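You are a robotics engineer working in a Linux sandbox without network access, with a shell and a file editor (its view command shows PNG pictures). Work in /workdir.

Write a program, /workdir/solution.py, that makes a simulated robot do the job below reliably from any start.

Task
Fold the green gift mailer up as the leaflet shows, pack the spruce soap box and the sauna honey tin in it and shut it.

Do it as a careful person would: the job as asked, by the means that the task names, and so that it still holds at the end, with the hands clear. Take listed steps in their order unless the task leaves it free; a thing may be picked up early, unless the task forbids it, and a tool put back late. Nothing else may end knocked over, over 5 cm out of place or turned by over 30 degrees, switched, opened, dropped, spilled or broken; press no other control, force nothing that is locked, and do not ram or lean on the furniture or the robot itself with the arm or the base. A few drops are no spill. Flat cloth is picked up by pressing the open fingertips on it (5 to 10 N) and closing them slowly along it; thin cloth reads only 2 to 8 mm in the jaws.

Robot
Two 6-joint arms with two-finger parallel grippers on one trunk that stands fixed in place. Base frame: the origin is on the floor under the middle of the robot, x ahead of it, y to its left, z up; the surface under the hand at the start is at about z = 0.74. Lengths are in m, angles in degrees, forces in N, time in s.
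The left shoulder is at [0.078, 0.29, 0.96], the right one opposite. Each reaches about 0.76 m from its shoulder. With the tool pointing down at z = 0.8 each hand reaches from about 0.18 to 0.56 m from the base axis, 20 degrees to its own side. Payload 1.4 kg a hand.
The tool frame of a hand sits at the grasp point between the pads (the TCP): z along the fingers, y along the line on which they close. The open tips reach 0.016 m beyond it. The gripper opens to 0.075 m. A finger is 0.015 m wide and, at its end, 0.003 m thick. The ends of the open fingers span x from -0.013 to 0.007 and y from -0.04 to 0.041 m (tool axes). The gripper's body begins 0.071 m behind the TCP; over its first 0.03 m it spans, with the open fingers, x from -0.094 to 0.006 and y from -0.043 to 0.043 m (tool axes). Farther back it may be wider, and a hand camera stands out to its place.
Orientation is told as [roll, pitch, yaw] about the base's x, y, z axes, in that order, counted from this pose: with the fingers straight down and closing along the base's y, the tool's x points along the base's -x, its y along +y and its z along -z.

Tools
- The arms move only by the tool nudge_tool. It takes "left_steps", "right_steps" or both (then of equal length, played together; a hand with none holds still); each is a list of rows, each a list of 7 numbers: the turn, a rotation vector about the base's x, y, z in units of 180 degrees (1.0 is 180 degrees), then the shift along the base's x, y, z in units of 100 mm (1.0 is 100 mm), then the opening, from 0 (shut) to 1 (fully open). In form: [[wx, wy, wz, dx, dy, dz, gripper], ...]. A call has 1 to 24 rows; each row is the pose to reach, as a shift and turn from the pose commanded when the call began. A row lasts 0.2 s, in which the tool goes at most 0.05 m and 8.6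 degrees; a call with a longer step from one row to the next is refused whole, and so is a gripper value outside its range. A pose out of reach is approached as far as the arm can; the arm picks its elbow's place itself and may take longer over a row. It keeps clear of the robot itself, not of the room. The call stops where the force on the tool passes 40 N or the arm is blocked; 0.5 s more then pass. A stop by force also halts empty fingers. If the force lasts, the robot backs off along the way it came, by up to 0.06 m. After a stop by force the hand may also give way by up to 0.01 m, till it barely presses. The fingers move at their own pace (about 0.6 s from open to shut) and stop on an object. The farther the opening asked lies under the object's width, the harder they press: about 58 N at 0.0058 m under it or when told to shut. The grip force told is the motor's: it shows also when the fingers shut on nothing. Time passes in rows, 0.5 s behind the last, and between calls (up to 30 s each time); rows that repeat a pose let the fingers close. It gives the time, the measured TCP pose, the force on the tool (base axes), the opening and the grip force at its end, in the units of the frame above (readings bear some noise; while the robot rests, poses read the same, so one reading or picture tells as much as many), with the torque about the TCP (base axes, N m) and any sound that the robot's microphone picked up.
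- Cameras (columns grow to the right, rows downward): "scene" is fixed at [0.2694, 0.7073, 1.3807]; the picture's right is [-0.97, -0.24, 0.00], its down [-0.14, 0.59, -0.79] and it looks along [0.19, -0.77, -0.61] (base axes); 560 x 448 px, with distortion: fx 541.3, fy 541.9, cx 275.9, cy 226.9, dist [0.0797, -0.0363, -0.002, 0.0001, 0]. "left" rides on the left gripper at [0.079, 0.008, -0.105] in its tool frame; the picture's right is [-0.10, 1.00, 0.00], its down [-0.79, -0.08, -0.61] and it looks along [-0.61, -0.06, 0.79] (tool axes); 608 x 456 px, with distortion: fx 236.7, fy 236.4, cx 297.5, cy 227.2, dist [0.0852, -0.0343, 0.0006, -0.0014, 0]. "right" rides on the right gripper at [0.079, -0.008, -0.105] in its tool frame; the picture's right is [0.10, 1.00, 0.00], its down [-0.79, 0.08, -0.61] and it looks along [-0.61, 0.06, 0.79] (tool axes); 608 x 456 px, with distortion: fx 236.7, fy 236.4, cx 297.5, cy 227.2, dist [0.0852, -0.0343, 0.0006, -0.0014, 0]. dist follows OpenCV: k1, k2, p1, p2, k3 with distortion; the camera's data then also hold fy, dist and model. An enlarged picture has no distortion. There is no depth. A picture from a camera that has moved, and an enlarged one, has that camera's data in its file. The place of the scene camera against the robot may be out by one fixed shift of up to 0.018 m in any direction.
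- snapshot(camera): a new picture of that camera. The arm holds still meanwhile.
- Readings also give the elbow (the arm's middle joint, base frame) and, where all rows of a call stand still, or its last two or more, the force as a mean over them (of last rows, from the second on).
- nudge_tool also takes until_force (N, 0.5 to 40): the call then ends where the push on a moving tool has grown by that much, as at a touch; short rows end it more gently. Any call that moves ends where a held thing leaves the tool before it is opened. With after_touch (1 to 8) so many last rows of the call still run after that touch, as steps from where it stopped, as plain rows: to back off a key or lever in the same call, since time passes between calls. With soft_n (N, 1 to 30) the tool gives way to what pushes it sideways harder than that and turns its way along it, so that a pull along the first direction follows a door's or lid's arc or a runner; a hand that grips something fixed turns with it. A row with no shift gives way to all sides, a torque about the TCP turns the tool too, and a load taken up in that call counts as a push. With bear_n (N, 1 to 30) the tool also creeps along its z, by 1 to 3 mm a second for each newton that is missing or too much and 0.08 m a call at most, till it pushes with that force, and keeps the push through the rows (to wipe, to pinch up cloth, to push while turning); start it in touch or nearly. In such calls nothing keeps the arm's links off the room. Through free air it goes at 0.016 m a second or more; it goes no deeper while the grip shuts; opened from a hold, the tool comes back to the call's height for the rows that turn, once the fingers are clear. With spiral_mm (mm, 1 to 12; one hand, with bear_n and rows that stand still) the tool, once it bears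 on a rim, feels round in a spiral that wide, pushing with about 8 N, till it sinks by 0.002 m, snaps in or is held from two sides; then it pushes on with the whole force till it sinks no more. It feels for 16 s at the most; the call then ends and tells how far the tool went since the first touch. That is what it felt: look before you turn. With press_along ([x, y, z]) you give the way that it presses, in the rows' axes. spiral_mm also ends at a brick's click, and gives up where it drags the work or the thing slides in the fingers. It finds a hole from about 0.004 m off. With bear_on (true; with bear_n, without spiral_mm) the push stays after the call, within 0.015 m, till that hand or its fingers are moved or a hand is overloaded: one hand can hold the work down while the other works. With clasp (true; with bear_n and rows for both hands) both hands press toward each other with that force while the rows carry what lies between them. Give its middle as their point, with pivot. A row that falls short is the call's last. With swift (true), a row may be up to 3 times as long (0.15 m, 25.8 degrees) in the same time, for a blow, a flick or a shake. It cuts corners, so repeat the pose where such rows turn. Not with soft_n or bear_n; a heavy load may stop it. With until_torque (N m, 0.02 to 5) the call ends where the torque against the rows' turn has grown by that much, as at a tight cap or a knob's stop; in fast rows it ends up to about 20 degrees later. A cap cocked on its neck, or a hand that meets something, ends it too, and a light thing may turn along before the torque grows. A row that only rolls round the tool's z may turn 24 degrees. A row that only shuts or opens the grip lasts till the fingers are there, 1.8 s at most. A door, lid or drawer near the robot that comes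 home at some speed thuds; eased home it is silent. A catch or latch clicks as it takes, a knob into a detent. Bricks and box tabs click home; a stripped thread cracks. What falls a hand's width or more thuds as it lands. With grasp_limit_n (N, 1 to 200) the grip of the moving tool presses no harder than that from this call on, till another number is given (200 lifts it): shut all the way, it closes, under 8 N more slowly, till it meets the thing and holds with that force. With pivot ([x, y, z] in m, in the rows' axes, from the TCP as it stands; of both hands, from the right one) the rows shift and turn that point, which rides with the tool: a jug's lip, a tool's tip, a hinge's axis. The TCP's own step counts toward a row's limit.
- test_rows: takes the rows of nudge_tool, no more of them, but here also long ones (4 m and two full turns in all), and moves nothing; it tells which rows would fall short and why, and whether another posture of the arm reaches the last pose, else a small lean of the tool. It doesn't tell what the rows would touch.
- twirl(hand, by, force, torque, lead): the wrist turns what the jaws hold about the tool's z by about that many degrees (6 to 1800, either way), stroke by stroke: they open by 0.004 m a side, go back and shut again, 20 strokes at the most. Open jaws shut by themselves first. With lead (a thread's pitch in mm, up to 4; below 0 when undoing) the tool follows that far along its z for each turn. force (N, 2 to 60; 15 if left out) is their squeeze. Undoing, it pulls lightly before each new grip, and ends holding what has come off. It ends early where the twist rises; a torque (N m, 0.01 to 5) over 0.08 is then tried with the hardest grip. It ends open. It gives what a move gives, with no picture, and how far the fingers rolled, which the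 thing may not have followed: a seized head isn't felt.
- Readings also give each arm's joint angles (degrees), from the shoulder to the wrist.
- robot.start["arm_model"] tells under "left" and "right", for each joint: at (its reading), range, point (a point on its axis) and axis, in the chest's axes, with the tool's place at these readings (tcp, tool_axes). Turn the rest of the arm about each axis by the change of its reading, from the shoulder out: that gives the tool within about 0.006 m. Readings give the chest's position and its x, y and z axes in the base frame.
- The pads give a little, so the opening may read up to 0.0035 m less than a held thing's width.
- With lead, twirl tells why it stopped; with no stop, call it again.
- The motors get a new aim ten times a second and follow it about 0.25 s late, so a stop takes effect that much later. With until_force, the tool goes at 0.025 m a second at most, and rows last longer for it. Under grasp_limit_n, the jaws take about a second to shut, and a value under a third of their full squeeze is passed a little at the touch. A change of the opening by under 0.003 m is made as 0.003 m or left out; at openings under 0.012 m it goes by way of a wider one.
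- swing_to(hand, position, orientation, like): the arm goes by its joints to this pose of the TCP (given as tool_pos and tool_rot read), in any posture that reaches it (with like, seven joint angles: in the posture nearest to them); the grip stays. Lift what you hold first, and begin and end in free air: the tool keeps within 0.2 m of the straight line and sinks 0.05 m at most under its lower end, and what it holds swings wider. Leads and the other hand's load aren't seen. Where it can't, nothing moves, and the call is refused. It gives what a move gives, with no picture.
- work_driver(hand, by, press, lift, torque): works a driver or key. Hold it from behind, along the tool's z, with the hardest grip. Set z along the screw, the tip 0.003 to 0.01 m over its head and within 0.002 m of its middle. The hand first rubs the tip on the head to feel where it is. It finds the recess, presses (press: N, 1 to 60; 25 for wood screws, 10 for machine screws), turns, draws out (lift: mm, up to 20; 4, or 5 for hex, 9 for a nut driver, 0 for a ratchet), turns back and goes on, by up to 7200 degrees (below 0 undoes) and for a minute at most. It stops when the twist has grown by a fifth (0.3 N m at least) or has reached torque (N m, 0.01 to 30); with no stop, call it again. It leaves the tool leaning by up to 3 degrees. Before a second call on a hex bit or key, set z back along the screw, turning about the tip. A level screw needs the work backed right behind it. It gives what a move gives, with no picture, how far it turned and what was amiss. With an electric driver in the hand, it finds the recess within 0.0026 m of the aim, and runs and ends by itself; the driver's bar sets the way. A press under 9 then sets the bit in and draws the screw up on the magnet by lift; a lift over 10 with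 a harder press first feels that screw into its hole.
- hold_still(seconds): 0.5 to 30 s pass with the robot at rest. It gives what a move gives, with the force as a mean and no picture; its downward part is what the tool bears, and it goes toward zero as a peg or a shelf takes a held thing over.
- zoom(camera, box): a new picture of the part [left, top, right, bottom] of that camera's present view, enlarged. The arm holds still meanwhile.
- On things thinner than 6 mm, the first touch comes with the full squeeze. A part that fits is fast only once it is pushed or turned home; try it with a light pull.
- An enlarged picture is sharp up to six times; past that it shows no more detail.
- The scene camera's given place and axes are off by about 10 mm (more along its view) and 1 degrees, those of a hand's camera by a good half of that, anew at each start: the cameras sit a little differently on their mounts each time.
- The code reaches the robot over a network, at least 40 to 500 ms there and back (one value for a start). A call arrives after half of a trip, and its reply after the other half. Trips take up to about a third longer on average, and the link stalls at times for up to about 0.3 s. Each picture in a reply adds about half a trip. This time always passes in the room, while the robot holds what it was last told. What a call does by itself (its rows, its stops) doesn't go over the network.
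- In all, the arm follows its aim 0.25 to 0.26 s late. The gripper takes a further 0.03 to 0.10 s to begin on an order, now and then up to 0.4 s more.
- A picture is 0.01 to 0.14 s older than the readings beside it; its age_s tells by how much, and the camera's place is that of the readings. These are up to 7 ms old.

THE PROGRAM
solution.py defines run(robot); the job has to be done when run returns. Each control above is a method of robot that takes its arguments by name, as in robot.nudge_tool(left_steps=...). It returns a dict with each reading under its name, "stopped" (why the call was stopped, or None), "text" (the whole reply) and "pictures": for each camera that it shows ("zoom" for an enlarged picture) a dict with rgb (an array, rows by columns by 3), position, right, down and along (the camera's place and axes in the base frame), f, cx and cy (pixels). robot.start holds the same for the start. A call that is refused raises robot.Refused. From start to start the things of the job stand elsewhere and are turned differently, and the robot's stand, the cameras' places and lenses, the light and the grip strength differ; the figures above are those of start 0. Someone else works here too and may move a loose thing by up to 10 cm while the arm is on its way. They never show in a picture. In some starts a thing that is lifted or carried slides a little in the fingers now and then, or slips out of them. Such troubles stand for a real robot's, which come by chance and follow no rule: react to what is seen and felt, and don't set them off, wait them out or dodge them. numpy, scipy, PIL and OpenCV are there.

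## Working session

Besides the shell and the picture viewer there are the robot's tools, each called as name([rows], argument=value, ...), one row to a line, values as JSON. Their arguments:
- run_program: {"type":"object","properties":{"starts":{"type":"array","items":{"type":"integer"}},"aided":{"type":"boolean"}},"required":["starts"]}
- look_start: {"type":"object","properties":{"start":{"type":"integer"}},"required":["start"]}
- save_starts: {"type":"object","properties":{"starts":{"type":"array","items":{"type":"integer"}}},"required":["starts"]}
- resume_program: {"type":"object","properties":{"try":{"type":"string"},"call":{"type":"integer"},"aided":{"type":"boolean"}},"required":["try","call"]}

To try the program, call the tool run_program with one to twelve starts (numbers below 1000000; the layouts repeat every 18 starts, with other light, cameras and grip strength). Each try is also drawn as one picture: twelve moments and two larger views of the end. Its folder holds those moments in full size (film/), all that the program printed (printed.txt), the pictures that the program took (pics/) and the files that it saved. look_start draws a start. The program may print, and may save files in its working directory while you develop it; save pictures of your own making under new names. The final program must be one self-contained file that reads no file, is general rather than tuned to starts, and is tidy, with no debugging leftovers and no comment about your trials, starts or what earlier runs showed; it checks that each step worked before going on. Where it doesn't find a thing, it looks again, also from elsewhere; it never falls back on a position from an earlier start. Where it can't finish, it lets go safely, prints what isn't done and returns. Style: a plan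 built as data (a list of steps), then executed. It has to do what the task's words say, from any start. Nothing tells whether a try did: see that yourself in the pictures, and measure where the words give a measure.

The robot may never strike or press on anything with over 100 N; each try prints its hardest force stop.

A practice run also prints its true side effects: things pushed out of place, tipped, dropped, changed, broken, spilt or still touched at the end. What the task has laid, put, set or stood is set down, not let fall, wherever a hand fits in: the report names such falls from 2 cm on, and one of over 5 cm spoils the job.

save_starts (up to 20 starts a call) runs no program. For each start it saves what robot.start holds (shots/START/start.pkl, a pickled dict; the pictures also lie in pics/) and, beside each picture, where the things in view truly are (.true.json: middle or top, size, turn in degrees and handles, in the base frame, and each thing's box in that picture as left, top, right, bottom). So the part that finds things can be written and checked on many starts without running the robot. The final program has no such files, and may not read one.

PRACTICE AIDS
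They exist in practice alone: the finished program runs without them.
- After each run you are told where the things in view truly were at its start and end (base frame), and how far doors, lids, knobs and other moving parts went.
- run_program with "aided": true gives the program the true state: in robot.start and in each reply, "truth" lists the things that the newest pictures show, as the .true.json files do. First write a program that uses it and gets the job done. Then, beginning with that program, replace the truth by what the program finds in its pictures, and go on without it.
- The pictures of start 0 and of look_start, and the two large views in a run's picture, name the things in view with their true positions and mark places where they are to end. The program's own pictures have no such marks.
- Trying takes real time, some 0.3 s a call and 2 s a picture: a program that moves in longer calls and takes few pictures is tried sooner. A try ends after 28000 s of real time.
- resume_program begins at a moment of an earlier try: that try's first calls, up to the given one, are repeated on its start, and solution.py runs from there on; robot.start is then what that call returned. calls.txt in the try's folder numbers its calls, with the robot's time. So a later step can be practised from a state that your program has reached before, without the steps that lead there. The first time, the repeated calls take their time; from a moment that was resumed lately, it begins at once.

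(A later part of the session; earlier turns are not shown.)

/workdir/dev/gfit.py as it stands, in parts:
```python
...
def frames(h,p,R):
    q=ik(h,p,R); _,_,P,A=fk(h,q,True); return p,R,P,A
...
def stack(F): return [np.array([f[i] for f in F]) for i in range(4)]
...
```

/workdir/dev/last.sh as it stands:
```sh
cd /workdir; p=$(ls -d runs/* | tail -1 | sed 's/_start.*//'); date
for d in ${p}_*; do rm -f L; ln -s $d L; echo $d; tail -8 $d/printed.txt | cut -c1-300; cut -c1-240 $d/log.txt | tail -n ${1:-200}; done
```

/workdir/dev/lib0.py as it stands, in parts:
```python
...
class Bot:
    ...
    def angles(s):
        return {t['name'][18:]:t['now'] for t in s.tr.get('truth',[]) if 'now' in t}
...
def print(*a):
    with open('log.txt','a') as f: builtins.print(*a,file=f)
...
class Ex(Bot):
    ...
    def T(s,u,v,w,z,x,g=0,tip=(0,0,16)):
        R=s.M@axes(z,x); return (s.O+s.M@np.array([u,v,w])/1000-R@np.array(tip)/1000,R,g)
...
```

run_program(starts=[11,13], aided=true)

```text
start 11: the program ran to its end; ended at 52 s after 44 calls; force stops 0; side effects: gift box is still touched; picture: runs/023_start11/film.png
truly, at the start (base frame, m): green gift mailer middle [0.372, -0.132, 0.741], turned -99.0 degrees; spruce soap box middle [0.311, 0.17, 0.753], turned -54.0 degrees; green gift mailer inside top [0.376, -0.132, 0.743], turned -99.0 degrees; sauna honey tin middle [0.39, 0.219, 0.753], turned -64.0 degrees; green gift mailer front wall middle [0.289, -0.118, 0.741], turned to 0.0 degrees (shut 90.0, open 0.0); green gift mailer right outer wall middle [0.352, -0.249, 0.741], turned to -0.0 degrees (shut 90.0, open 0.0); green gift mailer back wall middle [0.455, -0.146, 0.741], turned to -0.0 degrees (shut 90.0, open 0.0);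 green gift mailer right front ear middle [0.272, -0.225, 0.741], turned to -0.0 degrees (shut 90.0, open 0.0); green gift mailer right back ear middle [0.436, -0.253, 0.741], turned to 0.0 degrees (shut 90.0, open 0.0); green gift mailer right wall top middle [0.346, -0.282, 0.741], turned to 0.0 degrees (shut 90.0, open 0.0); green gift mailer left outer wall middle [0.391, -0.014, 0.741], turned to -0.0 degrees (shut 90.0, open 0.0); green gift mailer right inner wall middle [0.341, -0.315, 0.741], turned to 0.0 degrees (shut 90.0, open 0.0); green gift mailer left front ear middle [0.308, -0.011, 0.741], turned to -0.0 degrees (shut 90.0, open 0.0); small order tray middle [0.349, 0.193, 0.745], turned -58.0 degrees; green gift mailer left back ear middle [0.472, -0.038, 0.741], turned to 0.0 degrees (shut 90.0, open 0.0); green gift mailer lid middle [0.537, -0.159, 0.741], turned to -0.0 degrees (shut 90.0, open 0.0)
truly, at the end (base frame, m): green gift mailer middle [0.373, -0.135, 0.741], turned -100.0 degrees; spruce soap box middle [0.311, 0.17, 0.753], turned -54.0 degrees; green gift mailer inside top [0.377, -0.136, 0.743], turned -100.0 degrees; sauna honey tin middle [0.39, 0.219, 0.753], turned -64.0 degrees; green gift mailer back wall middle [0.457, -0.149, 0.743], turned to 3.0 degrees (shut 90.0, open 0.0); green gift mailer right outer wall middle [0.353, -0.252, 0.742], turned to 0.2 degrees (shut 90.0, open 0.0); green gift mailer right back ear middle [0.437, -0.256, 0.743], turned to 0.0 degrees (shut 90.0, open 0.0); green gift mailer front wall middle [0.29, -0.121, 0.742], turned to 0.0 degrees (shut 90.0, open 0.0); green gift mailer right wall top middle [0.348, -0.286, 0.742], turned to -0.0 degrees (shut 90.0, open 0.0); green gift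 mailer left outer wall middle [0.393, -0.018, 0.742], turned to 0.2 degrees (shut 90.0, open 0.0); green gift mailer left front ear middle [0.309, -0.014, 0.742], turned to -0.0 degrees (shut 90.0, open 0.0); green gift mailer right front ear middle [0.273, -0.228, 0.742], turned to -0.0 degrees (shut 90.0, open 0.0); green gift mailer left wall top middle [0.398, 0.016, 0.742], turned to -0.0 degrees (shut 90.0, open 0.0); green gift mailer lid middle [0.538, -0.163, 0.747], turned to -0.0 degrees (shut 90.0, open 0.0); green gift mailer right inner wall middle [0.342, -0.319, 0.742], turned to -0.0 degrees (shut 90.0, open 0.0); green gift mailer left back ear middle [0.473, -0.042, 0.743], turned to 0.0 degrees (shut 90.0, open 0.0)
truly, parts that move: green gift mailer front wall turns from 90 (shut) to 0 (open) degrees: 0 at the start, 0 to 7.4 on the way, 0 at the end; green gift mailer right outer wall turns from 90 (shut) to 0 (open) degrees: -0 at the start, -0 to 3.2 on the way, 0.2 at the end; green gift mailer back wall turns from 90 (shut) to 0 (open) degrees: -0 at the start, -0 to 19.5 on the way, 3 at the end; green gift mailer right front ear turns from 90 (shut) to 0 (open) degrees: -0 at the start, -0 to -0 on the way, -0 at the end; green gift mailer right back ear turns from 90 (shut) to 0 (open) degrees: 0 at the start, 0 to 0 on the way, 0 at the end; green gift mailer right wall top turns from 90 (shut) to 0 (open) degrees: 0 at the start, 0 to 0 on the way, -0 at the end; green gift mailer left outer wall turns from 90 (shut) to 0 (open) degrees: -0 at the start, -0 to 3 on the way, 0.2 at the end; green gift mailer right inner wall turns from 90 (shut) to 0 (open) degrees: 0 at the start, 0 to 0 on the way, -0 at the end

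start 13: the program ran to its end; ended at 52 s after 43 calls; force stops 0; side effects: gift box is still touched; picture: runs/023_start13/film.png
truly, at the start (base frame, m): green gift mailer middle [0.351, -0.133, 0.741], turned -106.0 degrees; spruce soap box middle [0.27, 0.183, 0.753], turned -91.0 degrees; green gift mailer inside top [0.355, -0.134, 0.743], turned -106.0 degrees; sauna honey tin middle [0.363, 0.175, 0.753], turned -101.0 degrees; green gift mailer front wall middle [0.27, -0.11, 0.741], turned to 0.0 degrees (shut 90.0, open 0.0); green gift mailer left front ear middle [0.3, -0.006, 0.741], turned to -0.0 degrees (shut 90.0, open 0.0); green gift mailer left outer wall middle [0.383, -0.018, 0.741], turned to -0.0 degrees (shut 90.0, open 0.0); green gift mailer back wall middle [0.432, -0.156, 0.741], turned to -0.0 degrees (shut 90.0, open 0.0); green gift mailer right front ear middle [0.241, -0.215, 0.741], turned to -0.0 degrees (shut 90.0, open 0.0); green gift mailer right outer wall middle [0.318, -0.247, 0.741], turned to -0.0 degrees (shut 90.0, open 0.0); green gift mailer left wall top middle [0.392, 0.014, 0.741], turned to 0.0 degrees (shut 90.0, open 0.0); green gift mailer left back ear middle [0.46, -0.051, 0.741], turned to 0.0 degrees (shut 90.0, open 0.0); small order tray middle [0.315, 0.179, 0.745], turned -95.0 degrees; green gift mailer right wall top middle [0.309, -0.28, 0.741], turned to 0.0 degrees (shut 90.0, open 0.0); green gift mailer right back ear middle [0.401, -0.26, 0.741], turned to 0.0 degrees (shut 90.0, open 0.0); green gift mailer left inner wall middle [0.401, 0.046, 0.741], turned to 0.0 degrees (shut 90.0, open 0.0)
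truly, at the end (base frame, m): green gift mailer middle [0.351, -0.134, 0.741], turned -106.0 degrees; spruce soap box middle [0.27, 0.183, 0.753], turned -91.0 degrees; green gift mailer inside top [0.355, -0.135, 0.743], turned -106.0 degrees; sauna honey tin middle [0.363, 0.175, 0.753], turned -101.0 degrees; green gift mailer back wall middle [0.433, -0.157, 0.741], turned to 0.0 degrees (shut 90.0, open 0.0); green gift mailer right outer wall middle [0.319, -0.249, 0.742], turned to 0.1 degrees (shut 90.0, open 0.0); green gift mailer right back ear middle [0.402, -0.261, 0.742], turned to 0.0 degrees (shut 90.0, open 0.0); green gift mailer front wall middle [0.27, -0.111, 0.742], turned to 0.0 degrees (shut 90.0, open 0.0); green gift mailer right wall top middle [0.31, -0.281, 0.742], turned to -0.0 degrees (shut 90.0, open 0.0); green gift mailer left front ear middle [0.301, -0.007, 0.742], turned to 0.0 degrees (shut 90.0, open 0.0); green gift mailer left outer wall middle [0.383, -0.019, 0.742], turned to 0.1 degrees (shut 90.0, open 0.0); green gift mailer right front ear middle [0.242, -0.216, 0.742], turned to 0.0 degrees (shut 90.0, open 0.0); green gift mailer left wall top middle [0.393, 0.013, 0.742], turned to -0.0 degrees (shut 90.0, open 0.0); green gift mailer right inner wall middle [0.301, -0.313, 0.742], turned to -0.0 degrees (shut 90.0, open 0.0); green gift mailer lid middle [0.512, -0.179, 0.741], turned to -0.0 degrees (shut 90.0, open 0.0); green gift mailer left back ear middle [0.461, -0.052, 0.742], turned to 0.0 degrees (shut 90.0, open 0.0)
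truly, parts that move: green gift mailer front wall turns from 90 (shut) to 0 (open) degrees: 0 at the start, -0.1 to 0 on the way, 0 at the end; green gift mailer left front ear turns from 90 (shut) to 0 (open) degrees: -0 at the start, -0.1 to -0 on the way, 0 at the end; green gift mailer left outer wall turns from 90 (shut) to 0 (open) degrees: -0 at the start, -0 to 0.1 on the way, 0.1 at the end; green gift mailer back wall turns from 90 (shut) to 0 (open) degrees: -0 at the start, -0 to 0.3 on the way, 0 at the end; green gift mailer right front ear turns from 90 (shut) to 0 (open) degrees: -0 at the start, -0 to -0 on the way, 0 at the end; green gift mailer right outer wall turns from 90 (shut) to 0 (open) degrees: -0 at the start, -0 to 0.1 on the way, 0.1 at the end; green gift mailer left wall top turns from 90 (shut) to 0 (open) degrees: 0 at the start, 0 to 0 on the way, -0 at the end; green gift mailer left back ear turns from 90 (shut) to 0 (open) degrees: 0 at the start, 0 to 0 on the way, 0 at the end
```

```bash
cd /workdir/dev; sh last.sh
```

```text
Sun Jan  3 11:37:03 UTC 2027
runs/023_start11
hold r tip 73.2,7.6,0.6 cmd 75.8,-2.0,-14.5 F 0.5,-0.5,22.6 g0 |  M[0 0 2] y-99 t0
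table l tip -125.8,34.8,2.6 cmd -124.0,35.0,-1.0 F -1.7,1.0,5.7 g39.3/0.0 |  M[0 0 2] y-99 t0
push6.0 l tip -116.5,36.2,3.3 cmd -95.7,37.4,4.2 F -8.2,2.3,3.1 g39.8/3.2 |  M[0 0 2] y-99 t0
arc24 l tip -102.7,36.9,68.4 cmd -83.1,37.9,75.2 F -5.3,-1.0,-0.5 g39.8/2.9 | B=20 F=7 lo=3 ro=3 M[ 3  0 20] y-100 t20
   ! left  row 1 (row 1: the arm would meet the other arm; short by 0.012 m and 1.0 degrees)
a40 l tip -76.3,31.7,98.0 cmd -76.3,31.7,98.0 F -3.0,4.4,0.3 g39.3/0.1 | B=2 M[0 0 3] y-100 t2
   ! left  row 1 (row 1: the arm would meet the other arm; short by 0.026 m and 1.0 degrees)
a55 l tip -77.6,34.2,98.3 cmd -77.6,34.2,98.3 F -3.1,4.5,0.4 g39.3/0.1 | B=2 M[0 0 3] y-100 t2
   margin left -99 2 3 None
   ! left  row 1 (row 1: the arm would meet the other arm; short by 0.029 m and 0.0 degrees)
a68 l tip -77.7,34.2,98.3 cmd -77.7,34.2,98.3 F -3.3,4.6,0.1 g39.3/0.0 | B=2 M[0 0 3] y-100 t2
   margin left -99 2 3 None
   ! left  row 1 (row 1: the arm would meet the other arm; short by 0.033 m and 0.0 degrees)
a72 l tip -77.7,34.2,98.3 cmd -77.7,34.2,98.3 F -4.3,4.4,-1.1 g39.3/0.0 | B=2 M[0 0 3] y-100 t2
   margin left -99 2 7 None
   ! left  row 1 (row 1: the arm would meet the other arm; short by 0.031 m and 0.0 degrees)
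pinch l tip -59.1,35.5,102.0 cmd -59.1,35.5,102.0 F 1.1,-2.2,1.1 g36.3/0.1 | B=2 M[0 0 3] y-100 t2
rel l tip -59.1,35.6,102.0 cmd -59.1,35.5,102.0 F 1.2,-2.6,2.0 g36 | B=2 M[ 1 -3  2] y-100 t1
low50 l tip -6.4,28.6,123.7 cmd -15.4,35.0,123.3 F -2.8,3.5,-0.6 g0.0/38.2 | B=2 M[ 1 -3  3] y-100 t1
low25 l tip -43.6,40.3,85.1 cmd -43.9,35.0,86.2 F 2.0,-2.2,-1.1 g0.0/37.7 | B=2 M[ 1 -3  3] y-100 t1
low10 l tip -50.0,37.7,63.8 cmd -52.4,35.0,59.3 F -0.9,0.8,0.8 g0.0/37.5 | B=2 M[ 1 -3  3] y-100 t1
low3 l tip -52.8,37.8,50.1 cmd -53.9,35.0,46.2 F 0.5,1.6,2.0 g0.0/37.7 | B=2 M[ 1 -3  3] y-100 t1
low0 l tip -51.6,35.6,44.3 cmd -54.0,35.0,40.6 F -1.1,0.1,2.2 g0.0/37.9 | B=2 M[ 1 -3  3] y-100 t1
hold r tip 18.2,-31.0,-7.1 cmd 24.3,-55.7,-32.0 F 0.6,-6.9,29.9 g0 | B=3 M[ 1 -3  1] y-100 t0
open l tip -63.0,65.2,48.0 cmd -58.2,55.0,50.4 F 2.9,-3.2,0.2 g40.0/0.1 | B=3 M[ 1 -3  1] y-100 t0
over105 l tip -26.4,55.8,52.0 cmd -26.4,58.6,49.3 F -3.6,2.1,0.5 g40.0/0.0 | B=3 M[ 1 -3  1] y-100 t0
over120 l tip -15.2,57.5,44.9 cmd -16.8,59.3,43.1 F -5.3,3.3,1.0 g40.0/0.1 | B=3 M[ 1 -3  1] y-100 t0
over135 l tip -7.4,58.6,36.4 cmd -9.7,59.7,34.1 F -4.7,3.6,0.3 g40.0/0.0 | B=3 M[ 1 -3  1] y-100 t0
over150 l tip -2.7,59.5,25.1 cmd -5.7,59.8,22.9 F -4.5,3.0,0.0 g40.0/0.2 | B=3 M[ 1 -3  1] y-100 t0
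over165 l tip -2.5,60.8,12.1 cmd -5.0,59.5,10.4 F -4.5,3.3,0.3 g40.0/0.0 | B=3 M[ 1 -3  1] y-100 t0
over180 l tip -5.0,60.3,6.5 cmd -7.7,59.0,-2.6 F -3.3,3.7,13.6 g40.0/0.6 | B=3 M[ 1 -3  1] y-100 t0
over195 l tip -7.8,59.5,3.8 cmd -13.6,58.3,-15.2 F -1.7,3.9,28.2 g40.0/0.1 | B=3 M[ 1 -3  1] y-100 t0
back150 l tip -8.9,56.4,22.7 cmd -12.4,55.0,26.6 F 0.3,-0.2,-1.6 g40.0/0.1 | B=3 M[ 1 -3  1] y-100 t0
back120 l tip -28.3,57.0,41.9 cmd -30.0,55.0,44.1 F 3.0,-2.5,-1.5 g40.0/0.0 | B=3 M[ 1 -3  1] y-100 t0
back100 l tip -47.2,58.6,47.0 cmd -45.7,55.0,49.8 F 4.6,-2.5,-1.1 g40.0/0.1 | B=3 M[ 1 -3  1] y-100 t0
back80 l tip -64.2,59.3,48.0 cmd -62.3,55.0,49.8 F 3.6,-2.7,-1.3 g40.0/0.1 | B=3 M[ 1 -3  1] y-100 t0
back60 l tip -81.0,59.5,42.9 cmd -78.0,55.0,44.1 F 3.8,-3.1,-1.1 g40.0/0.2 | B=3 M[ 1 -3  1] y-100 t0
again100 l tip -27.0,55.2,52.6 cmd -30.0,58.3,50.6 F -2.9,3.5,0.3 g40.0/0.1 | B=3 M[ 1 -3  1] y-100 t0
again120 l tip -13.2,58.7,44.9 cmd -16.8,59.3,43.1 F -4.4,2.6,1.7 g40.0/0.0 | B=3 M[ 1 -3  1] y-100 t0
again140 l tip -3.5,60.3,32.6 cmd -8.0,59.8,30.6 F -4.1,3.3,-0.2 g40.0/0.1 | B=3 M[ 1 -3  1] y-100 t0
off l tip -47.8,53.7,99.8 cmd -54.0,55.0,102.6 F -0.1,0.1,-1.9 g40.0/0.1 | B=3 M[ 1 -3  1] y-100 t0
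runs/023_start13
hold r tip 73.9,5.4,1.3 cmd 77.0,-3.0,-13.1 F 0.2,-1.0,26.6 g0 |  M[0 0 2] y-106 t0
table l tip -126.8,34.5,6.8 cmd -124.0,35.0,2.0 F -1.8,1.2,6.5 g39.1/0.1 |  M[0 0 2] y-106 t0
push6.0 l tip -109.2,37.0,7.7 cmd -96.2,37.1,8.0 F -1.9,-3.1,6.9 g39.3/0.8 |  M[0 0 2] y-106 t0
arc24 l tip -83.4,33.3,76.6 cmd -83.7,37.6,79.7 F -0.1,-1.2,-1.8 g39.1/0.1 |  M[-1  0  2] y-106 t0
a40 l tip -65.1,28.7,115.9 cmd -73.2,35.0,113.5 F -2.2,3.0,0.3 g39.1/0.1 |  M[-1  0  2] y-106 t0
   ! left  row 1 (row 1: the arm would meet the other arm; short by 0.008 m and 0.0 degrees)
a55 l tip -60.1,33.5,123.9 cmd -60.1,33.5,123.9 F -4.1,3.0,-0.8 g39.1/0.1 |  M[-1  0  2] y-106 t0
   ! left  row 1 (row 1: the arm would meet the other arm; short by 0.03 m and 1.0 degrees)
a68 l tip -60.5,33.9,124.0 cmd -60.5,33.9,124.0 F -0.9,0.8,0.7 g39.1/0.0 |  M[-1  0  2] y-106 t0
   margin left -99 1 2 None
   ! left  row 1 (row 1: the arm would meet the other arm; short by 0.036 m and 1.0 degrees)
a72 l tip -60.5,33.9,124.0 cmd -60.5,33.9,124.0 F -1.1,1.8,0.8 g39.1/0.2 |  M[-1  0  2] y-106 t0
   margin left -99 1 6 None
   ! left  row 1 (row 1: the arm would meet the other arm; short by 0.034 m and 1.0 degrees)
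pinch l tip -40.9,35.2,127.9 cmd -40.9,35.2,127.9 F -4.1,3.9,0.3 g35.2/0.0 |  M[-1  0  2] y-106 t0
rel l tip -40.9,35.2,127.9 cmd -40.9,35.2,127.9 F -4.7,4.1,-0.5 g35 |  M[ 0 -1  2] y-106 t0
low50 l tip -10.2,32.6,127.4 cmd -15.4,35.0,127.6 F -4.8,4.0,-0.9 g0.0/45.0 |  M[ 0 -1  2] y-106 t0
low25 l tip -43.1,38.6,87.1 cmd -43.9,35.0,90.5 F 0.2,0.9,-1.5 g0.0/44.2 |  M[ 0 -1  2] y-106 t0
low10 l tip -50.0,36.1,63.5 cmd -52.4,35.0,63.6 F -4.6,4.1,-1.3 g0.0/44.4 |  M[ 0 -1  2] y-106 t0
low3 l tip -52.6,36.2,51.3 cmd -53.9,35.0,50.5 F -1.3,0.8,1.8 g0.0/44.1 |  M[ 0 -1  2] y-106 t0
low0 l tip -52.6,35.8,45.0 cmd -54.0,35.0,44.8 F -2.0,1.7,1.7 g0.0/44.1 |  M[ 0 -1  2] y-106 t0
hold r tip 19.7,-30.3,-5.8 cmd 27.2,-55.8,-30.4 F -0.9,-6.4,33.4 g0 |  M[ 0 -1  1] y-106 t0
open l tip -61.5,62.2,48.4 cmd -58.2,55.0,54.7 F 3.7,-1.5,-0.8 g40.0/0.0 |  M[ 0 -1  1] y-106 t0
over105 l tip -25.4,55.0,53.0 cmd -26.9,58.5,53.7 F -4.0,1.5,0.8 g40.0/0.0 |  M[ 0 -1  1] y-106 t0
over120 l tip -16.6,56.7,46.7 cmd -17.3,59.1,47.5 F -4.5,2.4,-0.2 g40.0/0.1 |  M[ 0 -1  1] y-106 t0
over135 l tip -8.1,58.2,37.1 cmd -10.2,59.4,38.6 F -4.5,3.3,0.2 g40.0/0.1 |  M[ 0 -1  1] y-106 t0
over150 l tip -4.7,59.8,25.8 cmd -6.1,59.5,27.4 F -4.7,2.6,1.2 g40.0/0.1 |  M[ 0 -1  1] y-106 t0
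over165 l tip -3.7,58.3,13.6 cmd -5.3,59.2,14.9 F -4.9,2.2,1.2 g40.0/0.1 |  M[ 0 -1  1] y-106 t0
over180 l tip -5.7,59.1,8.6 cmd -7.9,58.7,1.8 F -1.4,0.9,12.5 g39.8/0.1 |  M[ 0 -1  1] y-106 t0
over195 l tip -8.6,58.6,4.4 cmd -13.6,58.0,-10.8 F -3.6,2.7,28.7 g39.6/0.1 |  M[ 0 -1  1] y-106 t0
back150 l tip -9.0,56.2,24.4 cmd -12.4,55.0,30.8 F -0.1,0.6,-1.8 g40.0/0.0 |  M[ 0 -1  1] y-106 t0
back120 l tip -29.9,57.8,42.9 cmd -30.0,55.0,48.4 F 4.4,-1.3,-0.8 g40.0/0.1 |  M[ 0 -1  1] y-106 t0
back100 l tip -47.0,57.7,48.7 cmd -45.7,55.0,54.1 F 4.0,-1.8,-1.0 g40.0/0.1 |  M[ 0 -1  1] y-106 t0
back80 l tip -65.2,57.3,49.6 cmd -62.3,55.0,54.1 F 3.7,-3.1,-0.8 g40.0/0.0 |  M[ 0 -1  1] y-106 t0
back60 l tip -81.3,57.5,42.9 cmd -78.0,55.0,48.4 F 3.5,-2.0,-1.3 g40.0/0.1 |  M[ 0 -1  1] y-106 t0
again100 l tip -29.5,54.4,53.5 cmd -30.6,58.2,55.0 F -3.0,2.2,0.5 g40.0/0.0 |  M[ 0 -1  1] y-106 t0
again120 l tip -17.2,55.5,45.5 cmd -17.3,59.1,47.5 F -5.0,1.7,1.2 g40.0/0.0 |  M[ 0 -1  1] y-106 t0
again140 l tip -7.3,57.1,33.3 cmd -8.4,59.5,35.0 F -4.2,2.6,0.4 g40.0/0.0 |  M[ 0 -1  1] y-106 t0
off l tip -48.7,52.6,101.7 cmd -54.0,55.0,106.8 F 0.2,-0.0,-1.2 g40.0/0.1 |  M[ 0 -1  1] y-106 t0
```

```bash
cd /workdir/dev; cat gfit.py | head -40; echo ------; cat gfit3.py; python3 -c "
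import numpy as np; print(np.load('guard_x.npy').reshape(-1,7).round())"
```

```text
import pickle,numpy as np
from scipy.optimize import least_squares
exec(open('lib0.py').read().split('import builtins')[0]); exec(open('kin.py').read())
D=pickle.load(open('guard2.pkl','rb'))
def frames(h,p,R):
    q=ik(h,p,R); _,_,P,A=fk(h,q,True); return p,R,P,A
def segd(a0,a1,b0,b1):
    d1=a1-a0; d2=b1-b0; r=a0-b0
    a=(d1*d1).sum(-1)+1e-12; e=(d2*d2).sum(-1)+1e-12; f=(d2*r).sum(-1); c=(d1*r).sum(-1); b=(d1*d2).sum(-1)
    s=np.clip((b*f-c*e)/(a*e-b*b+1e-14),0,1); t=np.clip((b*s+f)/e,0,1); s=np.clip((b*t-c)/a,0,1)
    return np.linalg.norm(r+d1*s[...,None]-d2*t[...,None],axis=-1)
# capsules in the tool frame (mm): a,b,r
C0=np.array([[-20,0,-10,-45,0,-60,25],[-44,-35,-80,-44,35,-80,35],[-75,-35,-80,-75,35,-80,20],[-10,-35,-80,-10,35,-80,20],[-44,0,-90,-44,0,-180,38],[0,0,-120,90,0,-120,18],[0,0,10,0,0,-60,12]],float)
x0=np.r_[C0.ravel(),45,45,45,20]
def stack(F): return [np.array([f[i] for f in F]) for i in range(4)]
def caps(S,x):
    p,R,P,A=S; C=x[:49].reshape(7,7)/1000
    a=p[:,None]+np.einsum('nij,kj->nki',R,C[:,:3]); b=p[:,None]+np.einsum('nij,kj->nki',R,C[:,3:6])
    a=np.concatenate([a,P[:,[4,3]],(P[:,3]-A[:,3]*x[52]/1000)[:,None]],1); b=np.concatenate([b,P[:,[3,2]],(P[:,3]+A[:,3]*x[52]/1000)[:,None]],1)
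    return a,b,np.r_[C[:,6],x[49:52]/1000]
def dist(S1,S2,x,full=False):
    a,b,r=caps(S1,x); c,d,_=caps(S2,x)
    M=segd(a[:,:,None],b[:,:,None],c[:,None],d[:,None])-r[:,None]-r[None]
    return M*1000 if full else M.min((1,2))*1000
for G in (0,1):
    Fm,Ff,N1,N2=[],[],[],[]
    for kind,g,mv,fx,P,r,why,s,a,other in D:
        if kind!='arm' or other or g!=G: continue
        o='left' if mv=='right' else 'right'
        if 'other' in why and r>1:
            d=unit(P[0][0]-P[1][0]); Fm.append(frames(mv,P[r-1][0]+d*max(0,min(s,0.01)-0.002),P[0][1])); Ff.append(frames(o,*fx))
        if why=='none':
            for i in (15,19,23): N1.append(frames(mv,*P[i][:2])); N2.append(frames(o,*fx))
    Sm,Sf,S1,S2=map(stack,(Fm,Ff,N1,N2))
    print('g',G,len(Fm),'initial',np.percentile(dist(Sm,Sf,x0),[5,25,50,75,95]).round(1))
    res=lambda x:np.r_[dist(Sm,Sf,x),np.minimum(dist(S1,S2,x),0),(x-x0)*0.15]
    x=least_squares(res,x0,loss='soft_l1',f_scale=3,max_nfev=40).x
    print(np.percentile(dist(Sm,Sf,x),[1,5,25,50,75,95,99]).round(1),np.percentile(dist(S1,S2,x),[0,1,5]).round(1))
    print(x[:49].reshape(7,7).round(),x[49:].round())
    M=dist(Sm,Sf,x,True); k=M.reshape(len(M),-1).argmin(1); import collections
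------
exec(open('gfit.py').read().split('# capsules')[0])
import collections
def pts(h,p,R):
    _,_,P,A=frames(h,p,R); s=1 if h=='left' else -1; x0=-s*A[4]; W=P[4]; z=R[:,2]; T=lambda *a:p+R@np.array(a)/1000
    return {'tip':T(0,0,16),'fb+':T(-90,35,-60),'fb-':T(-90,-35,-60),'fc+':T(0,35,-80),'fc-':T(0,-35,-80),'cyl0':T(-44,0,-95),'cyl1':T(-44,0,-140),'W':W,'cam':T(79,s*8,-105),'cam2':T(90,s*8,-120),'P4':P[3],'mot':W-x0*.07,'P3':P[2],'fm':(P[2]+P[3])/2}
B,OK=[],[]
for kind,g,mv,fx,P,r,why,s,a,other in D:
    if kind=='body' and 'body' in why and r>1 and not other:
        try: B.append(pts(mv,P[r-1][0]+np.array([max(0,s-.004),0,0]),P[0][1]))
        except Exception: pass
K=list(B[0]); X=np.array([[b[k] for k in K] for b in B])*1000
def d(y):
    lo=np.array([-1000,-1000,y[1]]); hi=np.array([y[0],1000,y[2]])
    return np.linalg.norm(np.maximum(np.maximum(lo-X,X-hi),0),axis=-1)-y[3:]
y0=np.r_[130,820,880,[10,10,10,10,10,40,40,45,15,15,45,35,45,35]]
y=least_squares(lambda y:np.r_[d(y).min(1),(y-y0)*.1],y0,loss='cauchy',f_scale=4).x
print(y[:3].round(),dict(zip(K,y[3:].round().tolist())),np.percentile(d(y).min(1),[1,5,25,50,75,95,99]).round(1),collections.Counter(K[i] for i in d(y).argmin(1)))
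i=np.argsort(-d(y).min(1))[:6]
for j in i: print(round(d(y).min(1)[j]),{k:X[j,K.index(k)].round().tolist() for k in ('tip','W','cam','P4')})
[[  16.  -82. -254.  -29.   21.  -49.   19.]
 [   1.    2.  -50.    8.   -7.  -74.   47.]
 [ -57.    5.   11.   -4.    9.  -31.   35.]
 [  29.  -10.  -23.   14.    6.   -5.   12.]
 [ -72.  -16.   -1.   -0.   10.  -37.   22.]
 [   7.  -10.  -10.  -11.  -12.   54.   23.]
 [ -55.   -5. -138.  105.    8. -118.    1.]]
```

```bash
cd /workdir/dev; cat > gfit3.py <<'E'
exec(open('gfit.py').read().split('# capsules')[0])
import collections
def pts(h,p,R):
    _,_,P,A=frames(h,p,R); s=1 if h=='left' else -1; x0=-s*A[4]; W=P[4]; z=R[:,2]; T=lambda *a:p+R@np.array(a)/1000
    return {'tip':T(0,0,16),'fb+':T(-90,35,-75),'fb-':T(-90,-35,-75),'fc+':T(0,35,-80),'fc-':T(0,-35,-80),'cyl0':T(-44,0,-95),'cyl1':T(-44,0,-140),'W':W,'cam':T(88,s*8,-115),'P4':P[3],'mot':W-x0*.06,'P3':P[2],'fm':(P[2]+P[3])/2}
B,OK=[],[]; print(collections.Counter((d[0],d[6][:30]) for d in D))
for kind,g,mv,fx,P,r,why,s,a,other in D:
    if kind=='body' and 'body' in why and r>1 and not other:
        try: B.append(pts(mv,P[r-1][0]+np.array([max(0,s-.004),0,0]),P[0][1]))
        except Exception: pass
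K=list(B[0]); X=np.array([[b[k] for k in K] for b in B])*1000
def d(y):
    q=np.stack([X[...,0]-y[0],np.maximum(y[1]-X[...,2],X[...,2]-y[2])],-1)
    return np.linalg.norm(np.maximum(q,0),axis=-1)+np.minimum(q.max(-1),0)-y[3:]
y0=np.r_[130,700,880,[10,10,10,10,10,40,40,45,15,45,35,45,35]]
y=least_squares(lambda y:np.r_[d(y).min(1),(y-y0)*.05],y0,loss='cauchy',f_scale=4).x
print(len(X),y[:3].round(),dict(zip(K,y[3:].round().tolist())),np.percentile(d(y).min(1),[1,5,25,50,75,95,99]).round(1),collections.Counter(K[i] for i in d(y).argmin(1)))
for k in K: print(k,np.sort(X[:,K.index(k),0])[[0,2,5,10]].round(),end='; ')
i=np.argsort(-d(y).min(1))[:6]
for j in i: print(round(d(y).min(1)[j]),{k:X[j,K.index(k)].round().tolist() for k in ('tip','W','cam','P4')})
E
python3 gfit3.py
```

```text
Counter({('arm', 'the arm would meet the other a'): 465, ('body', "the arm would meet the robot's"): 247, ('arm', "the arm would meet the robot's"): 227, ('arm', 'none'): 208, ('body', 'joint 4 at its end (1 is at th'): 2, ('body', 'joint 6 at its end (1 is at th'): 1})
247 [134. 700. 844.] {'tip': 33.0, 'fb+': 33.0, 'fb-': 33.0, 'fc+': 33.0, 'fc-': 34.0, 'cyl0': 70.0, 'cyl1': 40.0, 'W': 59.0, 'cam': 41.0, 'P4': 45.0, 'mot': 36.0, 'P3': 45.0, 'fm': 35.0} [-21.5  -8.8  -2.8   0.2   3.1  15.3  22.7] Counter({'tip': 92, 'cam': 62, 'fb+': 25, 'fc+': 18, 'fb-': 15, 'fc-': 15, 'cyl0': 12, 'W': 8})
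tip [142. 145. 151. 159.]; fb+ [ 87.  98. 110. 125.]; fb- [ 96. 117. 132. 148.]; fc+ [106. 116. 129. 134.]; fc- [121. 126. 130. 141.]; cyl0 [131. 136. 149. 154.]; cyl1 [ 98. 121. 129. 137.]; W [ 79. 103. 115. 132.]; cam [34. 48. 57. 66.]; P4 [ 80.  96. 104. 116.]; mot [ 83. 115. 125. 142.]; P3 [-155.  -92.  -44.    5.]; fm [-31.  28.  54.  71.]; 49 {'tip': [228.0, 260.0, 815.0], 'W': [247.0, 347.0, 981.0], 'cam': [134.0, 271.0, 942.0], 'P4': [245.0, 346.0, 1054.0]}
33 {'tip': [251.0, -318.0, 847.0], 'W': [141.0, -324.0, 998.0], 'cam': [196.0, -437.0, 935.0], 'P4': [104.0, -313.0, 1062.0]}
25 {'tip': [193.0, 100.0, 834.0], 'W': [132.0, 121.0, 1010.0], 'cam': [254.0, 59.0, 974.0], 'P4': [131.0, 118.0, 1084.0]}
20 {'tip': [186.0, 29.0, 815.0], 'W': [172.0, -9.0, 998.0], 'cam': [89.0, 81.0, 927.0], 'P4': [171.0, -6.0, 1072.0]}
19 {'tip': [194.0, 57.0, 815.0], 'W': [154.0, 64.0, 998.0], 'cam': [103.0, -33.0, 908.0], 'P4': [149.0, 47.0, 1070.0]}
18 {'tip': [185.0, -8.0, 826.0], 'W': [159.0, -75.0, 1000.0], 'cam': [58.0, -16.0, 920.0], 'P4': [147.0, -103.0, 1067.0]}
```

```bash
mkdir -p /workdir/dev/src; cd /workdir/dev; cat > src/a_geo.py <<'E'
import cv2
import numpy as np
from scipy.spatial.transform import Rotation

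# Lengths are in mm, angles in degrees and forces in N. The mailer's own axes are
# U (from the front wall to the lid), V (to its left) and UP, from the middle of its base.
U, V, UP = np.eye(3)
LEFT, RIGHT = 1, -1
NAME = {LEFT: 'left', RIGHT: 'right'}


def vec(*a):
    return np.array(a, float)


def unit(v):
    return np.asarray(v, float) / np.linalg.norm(v)


def sin(a):
    return np.sin(np.radians(a))


def cos(a):
    return np.cos(np.radians(a))


def heading(a):
    return vec(cos(a), sin(a), 0)


def turn(axis, angle=1.0):
    """Rotation matrix about an axis."""
    return cv2.Rodrigues(np.radians(np.asarray(axis, float) * angle))[0]


def turn_of(R):
    """Rotation vector of a matrix, in degrees."""
    return Rotation.from_matrix(R).as_rotvec(degrees=True)


def attitude(camera, *leans):
    """Tool axes: fingers down and the camera toward a heading, then leant by (heading, angle) pairs."""
    x = heading(camera)
    R = np.column_stack([x, np.cross(-UP, x), -UP])
    for toward, angle in leans:
        R = turn(heading(toward + 90), angle) @ R
    return R


class Frame:
    """A rigid placement."""

    def __init__(self, R=np.eye(3), t=np.zeros(3)):
        self.R, self.t = np.asarray(R, float), np.asarray(t, float)

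    def __call__(self, p):
        return np.asarray(p, float) @ self.R.T + self.t

    def __matmul__(self, other):
        return Frame(self.R @ other.R, self(other.t))

    @property
    def inv(self):
        return Frame(self.R.T, -self.R.T @ self.t)

    @property
    def yaw(self):
        return np.degrees(np.arctan2(self.R[1, 0], self.R[0, 0]))


def on_table(x, y, yaw, z=740.0):
    return Frame(turn(UP, yaw), vec(x, y, z))


# ---------------------------------------------------------------- the arms
SHOULDER = {LEFT: vec(60, 300, 960), RIGHT: vec(60, -300, 960)}
UPPER_ARM, FOREARM, WRIST, TOOL, TOOL_SIDE, ELBOW_ZERO = 264.0, 252.2, 73.9, 166.4, 43.7, 13.76
JOINT_LOW, JOINT_HIGH = vec(-148, -88, 25, -88, 2, -118), vec(173, 118, 175, 88, 178, 118)
JOINT_STIFFNESS = vec(280, 300, 250, 35, 13, 8) * 1000    # N mm per radian


def joints(hand, tool):
    """Joint angles that give a tool frame, or None."""
    x, _, z = tool.R.T
    w = tool.t - TOOL * z - TOOL_SIDE * x - SHOULDER[hand]
    swing = np.degrees(np.arctan2(w[1], w[0]))
    out, across = heading(swing), heading(swing + 90)
    pitch = np.degrees(np.arctan2(z @ out, z[2])) % 360
    r, h = np.hypot(w[0], w[1]) - 20 - WRIST * sin(pitch), w[2] - WRIST * cos(pitch)
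    c = (r * r + h * h - UPPER_ARM ** 2 - FOREARM ** 2) / (2 * UPPER_ARM * FOREARM)
    if abs(c) > 1:
        return None
    bend = np.degrees(np.arccos(c))
    q2 = np.degrees(np.arctan2(r, h) - np.arctan2(FOREARM * sin(bend), UPPER_ARM + FOREARM * c))
    x0 = out * cos(pitch) - UP * sin(pitch)
    roll = np.degrees(np.arctan2(x @ np.cross(z, x0), x @ x0))
    side = np.degrees(np.arcsin(np.clip(z @ across, -1, 1)))
    return vec(-hand * swing, q2, bend + ELBOW_ZERO, pitch - q2 - bend - ELBOW_ZERO, 90 + hand * side, -hand * roll)


def arm_at(hand, q):
    """Tool frame, and a point on and the axis of each joint."""
    out, across = heading(-hand * q[0]), heading(90 - hand * q[0])

    def way(a):
        return out * sin(a) + UP * cos(a)

    pitch, side = q[1] + q[2] + q[3], hand * (q[4] - 90)
    p2 = SHOULDER[hand] + 20 * out
    p3 = p2 + UPPER_ARM * way(q[1])
    p4 = p3 + FOREARM * way(q[1] + q[2] - ELBOW_ZERO)
    w = p4 + WRIST * way(pitch)
    z, x0 = way(pitch) * cos(side) + across * sin(side), way(pitch + 90)
    x = x0 * cos(q[5]) - hand * np.cross(z, x0) * sin(q[5])
    tool = Frame(np.column_stack([x, np.cross(z, x), z]), w + TOOL * z + TOOL_SIDE * x)
    points = np.array([SHOULDER[hand], p2, p3, p4, w, w])
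    return tool, points, np.array([-hand * UP, across, across, across, -hand * x0, -hand * z])


def joint_room(hand, tool):
    q = joints(hand, tool)
    return -99.0 if q is None else min((q - JOINT_LOW).min(), (JOINT_HIGH - q).min())


def loaded(hand, tool, at, force):
    """The command that makes the soft arm push with a force at a point while the tool stays where it is."""
    q = joints(hand, tool)
    if q is None:
        return tool
    _, points, axes = arm_at(hand, q)
    return arm_at(hand, q + np.degrees(np.cross(axes, at - points) @ force / JOINT_STIFFNESS))[0]


# ---------------------------------------------------------------- the mailer
CARD = 3.0


def blank():
    """Panels of the flat blank: name -> (parent, point on the crease, way from the crease, outline)."""
    def box(u0, u1, v):
        return [(u0, -v), (u1, -v), (u1, v), (u0, v)]

    corner = [(252 + 20 * sin(a), 52.5 + 20 * cos(a)) for a in (0, 22.5, 45, 67.5, 90)]
    tuck = [(219, 72.5), *corner, *[(u, -v) for u, v in corner[::-1]], (219, -72.5)]
    notch = [(-114 + 10 * sin(a), 10 * cos(a)) for a in range(0, 181, 45)]
    panels = {'base': (None, None, None, box(-54, 54, 88)),
              'front': ('base', (-54, 0), -U, [(-114, -85), (-54, -85), (-54, 85), (-114, 85), *notch]),
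              'back': ('base', (54, 0), U, box(54, 114.7, 85)),
              'lid': ('back', (114.7, 0), U, box(114.7, 219, 77.5)),
              'tuck': ('lid', (219, 0), U, tuck)}
    ear = [(112, 85), (110.5, 109), (97, 135), (61.5, 135), (57, 130), (56, 85)]
    wing = [(116, 77.5), (118, 90), (124, 101), (134, 111), (146, 121), (159, 130), (192, 130), (210, 77.5)]
    inner = [(48, 156), (48, 214.5), (36, 214.5), (36, 218.5), (19, 218.5), (19, 214.5)]
    for s, side in NAME.items():
        for name, parent, v, outline in (
                ('front ear', 'front', 85, [(-u, v) for u, v in ear]), ('back ear', 'back', 85, ear),
                ('wing', 'lid', 77.5, wing),
                ('outer', 'base', 88.2, [(-54.5, 88.2), (54.5, 88.2), (54.5, 149.3), (-54.5, 149.3)]),
                ('top', side + ' outer', 149.3, [(-50.5, 149.3), (50.5, 149.3), (50.5, 156), (-50.5, 156)]),
                ('inner', side + ' top', 156, inner + [(-u, v) for u, v in inner[::-1]])):
            panels[f'{side} {name}'] = (parent, (0, s * v), s * V, [(u, s * v) for u, v in outline])
    return panels


PANELS = blank()


def folded(angles):
    """Where each panel has gone from its place in the flat blank, for these crease angles."""
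    frames = {'base': Frame()}
    for name, (parent, point, way, _) in PANELS.items():
        if parent:
            R, p = turn(np.cross(way, UP), angles.get(name, 0.0)), vec(*point, CARD / 2)
            frames[name] = frames[parent] @ Frame(R, p - R @ p)
    return frames
E
cat > chk.py <<'E'
exec(open('/workdir/dev/src/a_geo.py').read())
from scipy.spatial import cKDTree
np.set_printoptions(precision=1,suppress=True,linewidth=200)
GX=np.load('/workdir/dev/guard_x.npy').reshape(-1,7); LK=[0,1,1,1,2,2,3]
def segd(a0,a1,b0,b1):
    d1=a1-a0; d2=b1-b0; r=a0-b0
    a=(d1*d1).sum(-1)+1e-12; e=(d2*d2).sum(-1)+1e-12; f=(d2*r).sum(-1); c=(d1*r).sum(-1); b=(d1*d2).sum(-1)
    s=np.clip((b*f-c*e)/(a*e-b*b+1e-14),0,1); t=np.clip((b*s+f)/e,0,1); s=np.clip((b*t-c)/a,0,1)
    return np.linalg.norm(r+d1*s[...,None]-d2*t[...,None],axis=-1)
def caps(h,T):
    q=joints(h,T)
    if q is None: return None
    _,P,A=arm_at(h,q); n=A[1]; d3=unit(P[3]-P[2]); d4=unit(P[4]-P[3]); x0=-h*A[4]; R=T.R; z=R[:,2]
    F=np.array([(P[3],np.cross(n,d3),h*n,d3),(P[4],x0,h*n,d4),(P[4],x0,h*np.cross(z,x0),z),(T.t,R[:,0],h*R[:,1],z)])[LK]
    a=F[:,0]+np.einsum('kij,ki->kj',F[:,1:],GX[:,:3]); b=F[:,0]+np.einsum('kij,ki->kj',F[:,1:],GX[:,3:6])
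    return np.vstack([a,P[2]]),np.vstack([b,P[3]]),np.r_[GX[:,6],33]
def guard(c1,c2): return (segd(c1[0][:,None],c1[1][:,None],c2[0][None],c2[1][None])-c1[2][:,None]-c2[2][None]).min()
_c={}
def cloud(g,h=1):
    g=round(g/2)*2
    if (g,h) in _c: return _c[g,h]
    P=[]
    for z in (16,12,8,2,-4,-10,-18,-26,-35,-44,-55):
        xl=np.interp(-z,[-16,8,28,43,53],[-8,-27,-45,-64,-95]); t=np.interp(-z,[-16,8,55],[3,7,25])
        for x in np.linspace(xl,7,2+int((7-xl)/14)):
            for y in (g/2,g/2+t): P+=[(x,y,z),(x,-y,z)]
    w=max(41,g/2+25)
    for z in (-71,-92):
        for x in np.linspace(-94,6,7):
            for y in np.linspace(-41,41,6): P.append((x,y,z))
    for x in np.linspace(-94,6,7): P+=[(x,w,-70),(x,-w,-70)]
    for z in range(-105,-196,-18):
        for a in range(0,360,36): P.append((-43.7+30*cos(a),30*sin(a),z))
    for x in range(-10,80,12): P+=[(x,8*h+d,-120+e) for d in(-7,7) for e in(-7,7)]
    P+=[(88+a,8*h+b,-116+c) for a in(-14,14) for b in(-14,14) for c in(-14,14)]
    _c[g,h]=np.array(P,float); return _c[g,h]
def platform(P,c):
    f=lambda X:np.linalg.norm(np.maximum(np.stack([X[:,0]-134,X[:,2]-844],-1),0),axis=-1)
    return min(f(P).min()-28,(np.minimum(f(c[0]),f(c[1]))-c[2])[1:6].min()-25)
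POLY={k:np.array(v[3],float) for k,v in PANELS.items()}
def paneld(Q,poly):
    a=poly; d=np.roll(poly,-1,0)-a; r=Q[:,None,:2]-a; t=np.clip((r*d).sum(-1)/(d*d).sum(-1),0,1); e=np.linalg.norm(r-t[...,None]*d,axis=-1).min(1)
    y=r[...,1]; cr=((y>0)!=(y-d[:,1]>0))&(r[...,0]<y*d[:,0]/np.where(d[:,1]==0,1e-9,d[:,1])); ins=cr.sum(1)%2==1
    return np.hypot(np.where(ins,0,e),Q[:,2]-1.5)-1.5
def card(Pm,Pt,fr,touch=()):
    """min distance hand cloud (mailer frame) to panels; touched panels count only for points >30 mm behind the tip"""
    o={}; far=Pt[:,2]<-14
    for k,F in fr.items():
        Q=F.inv(Pm[far] if k in touch or abs(F.R[2,2]-1)<1e-3 else Pm); o[k]=paneld(Q,POLY[k]).min()
    o['table']=Pm[far,2].min(); k=min(o,key=o.get); return o[k],k
def tool(P,R,g=0,finger=None,x=0):
    tp=vec(x,0 if finger is None else np.sign(R[:,1]@finger)*g/2,16); return Frame(R,np.asarray(P,float)-R@tp),g
def check(M,L=None,Rr=None,ang=None,touch=()):
    """L,Rr: (Frame in mailer axes,g)"""
    o={}; cs={}; Ps={}; fr=folded(ang) if ang is not None else None
    for h,t in ((1,L),(-1,Rr)):
        if t is None: continue
        n='LR'[h<0]; T=M@t[0]; o['j'+n]=joint_room(h,T); c=caps(h,T)
        if c is None: continue
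        cs[h]=c; Pt=cloud(t[1],h); Ps[h]=T(Pt); o['p'+n]=platform(Ps[h],c)
        if fr: d,k=card(t[0](Pt),Pt,fr,touch); o[f'c{n}:{k}']=d
    if len(cs)==2: o['guard']=guard(cs[1],cs[-1]); o['hh']=cKDTree(Ps[1]).query(Ps[-1])[0].min()-3
    return o
NEED={'j':6,'p':15,'c':10,'g':22,'h':18}
def slack(o): return min((v-NEED[k[0]])*(2 if k[0]=='j' else 1) for k,v in o.items())
def fmt(o): return ' '.join(f'{k}={v:.0f}' for k,v in o.items() if v<NEED[k[0]]+25)
def worst(os):
    w={}
    for o in os:
        for k,v in o.items(): w[k]=min(v,w.get(k,1e9))
    return w
def pol(H,n,a,r): return np.array(H,float)+(-np.array(n,float)*cos(a)+UP*sin(a))*r
def search(f,bounds,n=250,seed=0,it=250):
    rng=np.random.default_rng(seed); lo,hi=np.array(bounds,float).T; sc=lambda x:slack(f(*x))
    X=lo+(hi-lo)*rng.random((n,len(lo))); S=[sc(x) for x in X]; x=X[np.argmax(S)]; s=max(S)
    for i in range(it):
        y=np.clip(x+(hi-lo)*rng.normal(0,0.15*(1-i/it)+0.01,len(lo))*(rng.random(len(lo))<0.6),lo,hi); t=sc(y)
        if t>=s: x,s=y,t
    return x.round(),round(s),fmt(f(*x))
E
cat > s1.py <<'E'
exec(open('chk.py').read())
M=on_table(372,-132,-9)
print(fmt(check(M,tool((-66,35,100),attitude(90,(180,12)),40,-U),tool((73,8,3),attitude(-90,(-65,28))),{})))
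for pose in [(350,-170,-20),(360,-130,-10),(350,-150,-35),(390,-120,-90)]:
  M=on_table(*pose); left=pose[2]>-60
  def f(vl,ll,vr,cam,az,t):
    Rr=tool((80,vl+vr,3),attitude(cam,(az,t)))
    return worst([check(M,tool(pol((54,vl,0),U,a,r),attitude(90,(180,12),(90,ll)),40,-U),Rr,{'back':a},('front',)) for a,r in [(0,178),(35,168),(60,145)]])
  print(pose,search(f,[(-30,70),(-20,20),(-60,0),(-260,-30),(-180,30),(0,35)],n=60,it=120))
E
time python3 s1.py
```

```text
jL=26 cR:back=25 guard=-11
(350, -170, -20) (array([ -16.,   20.,  -39., -235.,  -48.,   35.]), -11, 'jL=19 pL=5 cL:table=27 cR:right wing=5 guard=20 hh=40 cR:back=-1')
(360, -130, -10) (array([ -26.,   19.,  -44., -226.,  -51.,   35.]), -11, 'jL=30 pL=19 cL:table=27 jR=25 cR:table=6 guard=14 hh=42 cR:back=-1 cR:right back ear=-1')
(350, -150, -35) (array([ -16.,   20.,  -38., -235.,  -48.,   35.]), -11, 'jL=30 pL=7 cL:table=27 cR:right wing=4 hh=40 cR:back=-1')
(390, -120, -90) (array([ -30.,  -20.,  -38.,  -65., -144.,    4.]), -34, 'jL=-11 cL:table=17 cR:back=-1 guard=-7 hh=-1')
real	0m17.869s
user	0m18.005s
sys	0m0.048s
```

```bash
cd /workdir/dev; cat > s1.py <<'E'
exec(open('chk.py').read())
for pose,cl in [((350,-170,-20),90),((365,-150,-10),90),((350,-150,-35),90),((360,-120,-60),90),((360,-120,-60),-90),((380,-110,-90),-90)]:
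  M=on_table(*pose)
  for amax in (42,70):
    def f(vl,ll,vr,cam,az,t):
      Rr=tool((80,vl+vr,3),attitude(cam,(az,t)))
      return worst([check(M,tool(pol((54,vl,0),U,a,r),attitude(cl,(180,12),(90,ll)),40,-U),Rr,{'back':a},('front','back')) for a,r in [(0,178),(amax/2,168),(amax,148)]])
    print(pose,amax,search(f,[(-30,70),(-15,15),(-70,0),(-260,-30),(-180,30),(0,35)],n=60,it=150))
E
time python3 s1.py
```

```text
(350, -170, -20) 42 (array([  22.,   15.,  -69., -133., -142.,   35.]), -2, 'pL=15 cL:table=28 cR:base=23 guard=26 hh=17 cR:back=8')
(350, -170, -20) 70 (array([  20.,   15.,  -60., -176., -114.,   17.]), -11, 'jL=2 pL=14 cL:table=28 cR:back=29 guard=38 hh=42 cR:lid=-1 cR:right wing=-1')
(365, -150, -10) 42 (array([   5.,   15.,  -69., -158., -151.,   35.]), -4, 'pL=28 cL:table=28 cR:right back ear=9 guard=18 hh=18 cR:lid=6')
(365, -150, -10) 70 (array([  45.,   14.,  -51., -172.,  -87.,   35.]), -11, 'jL=25 pL=34 cL:table=28 cR:back=21 cR:lid=-1')
(350, -150, -35) 42 (array([  12.,   12.,  -68., -133., -139.,   35.]), -2, 'pL=15 cL:table=29 jR=26 cR:base=23 guard=44 hh=18 cR:right back ear=13 cR:lid=8')
(350, -150, -35) 70 (array([  4.,  15., -70., -35., -81.,  31.]), -11, 'jL=9 pL=13 cL:table=28 jR=12 cR:right back ear=0 hh=38 cR:right wing=-1')
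(360, -120, -60) 42 (array([  10.,   15.,  -47., -120., -136.,   24.]), -3, 'jL=21 cL:table=28 cR:back=20 guard=41 hh=15 cR:lid=7')
(360, -120, -60) 70 (array([  4.,  15., -70., -35., -81.,  31.]), -11, 'jL=15 cL:table=28 jR=19 cR:right back ear=0 hh=38 cR:right wing=-1')
(360, -120, -60) 42 (array([  35.,   -8.,  -48., -127., -151.,   31.]), 0, 'cL:table=30 cR:base=23 guard=24 hh=20 cR:back=21 cR:lid=10')
(360, -120, -60) 70 (array([ 32.,  -1., -70., -94., -83.,  11.]), -10, 'jL=7 cL:table=31 cR:back=4 guard=39 hh=17 cR:lid=0')
(380, -110, -90) 42 (array([  14.,   -3.,  -62., -124., -159.,   32.]), 2, 'jL=27 cL:table=31 cR:base=23 guard=26 hh=24 cR:back=22 cR:lid=12')
(380, -110, -90) 70 (array([  -3.,  -14.,  -19., -164., -109.,    5.]), -11, 'jL=21 cL:table=29 jR=30 cR:back=33 guard=43 hh=26 cR:lid=-1')
real	1m0.074s
user	1m0.200s
sys	0m0.056s
```

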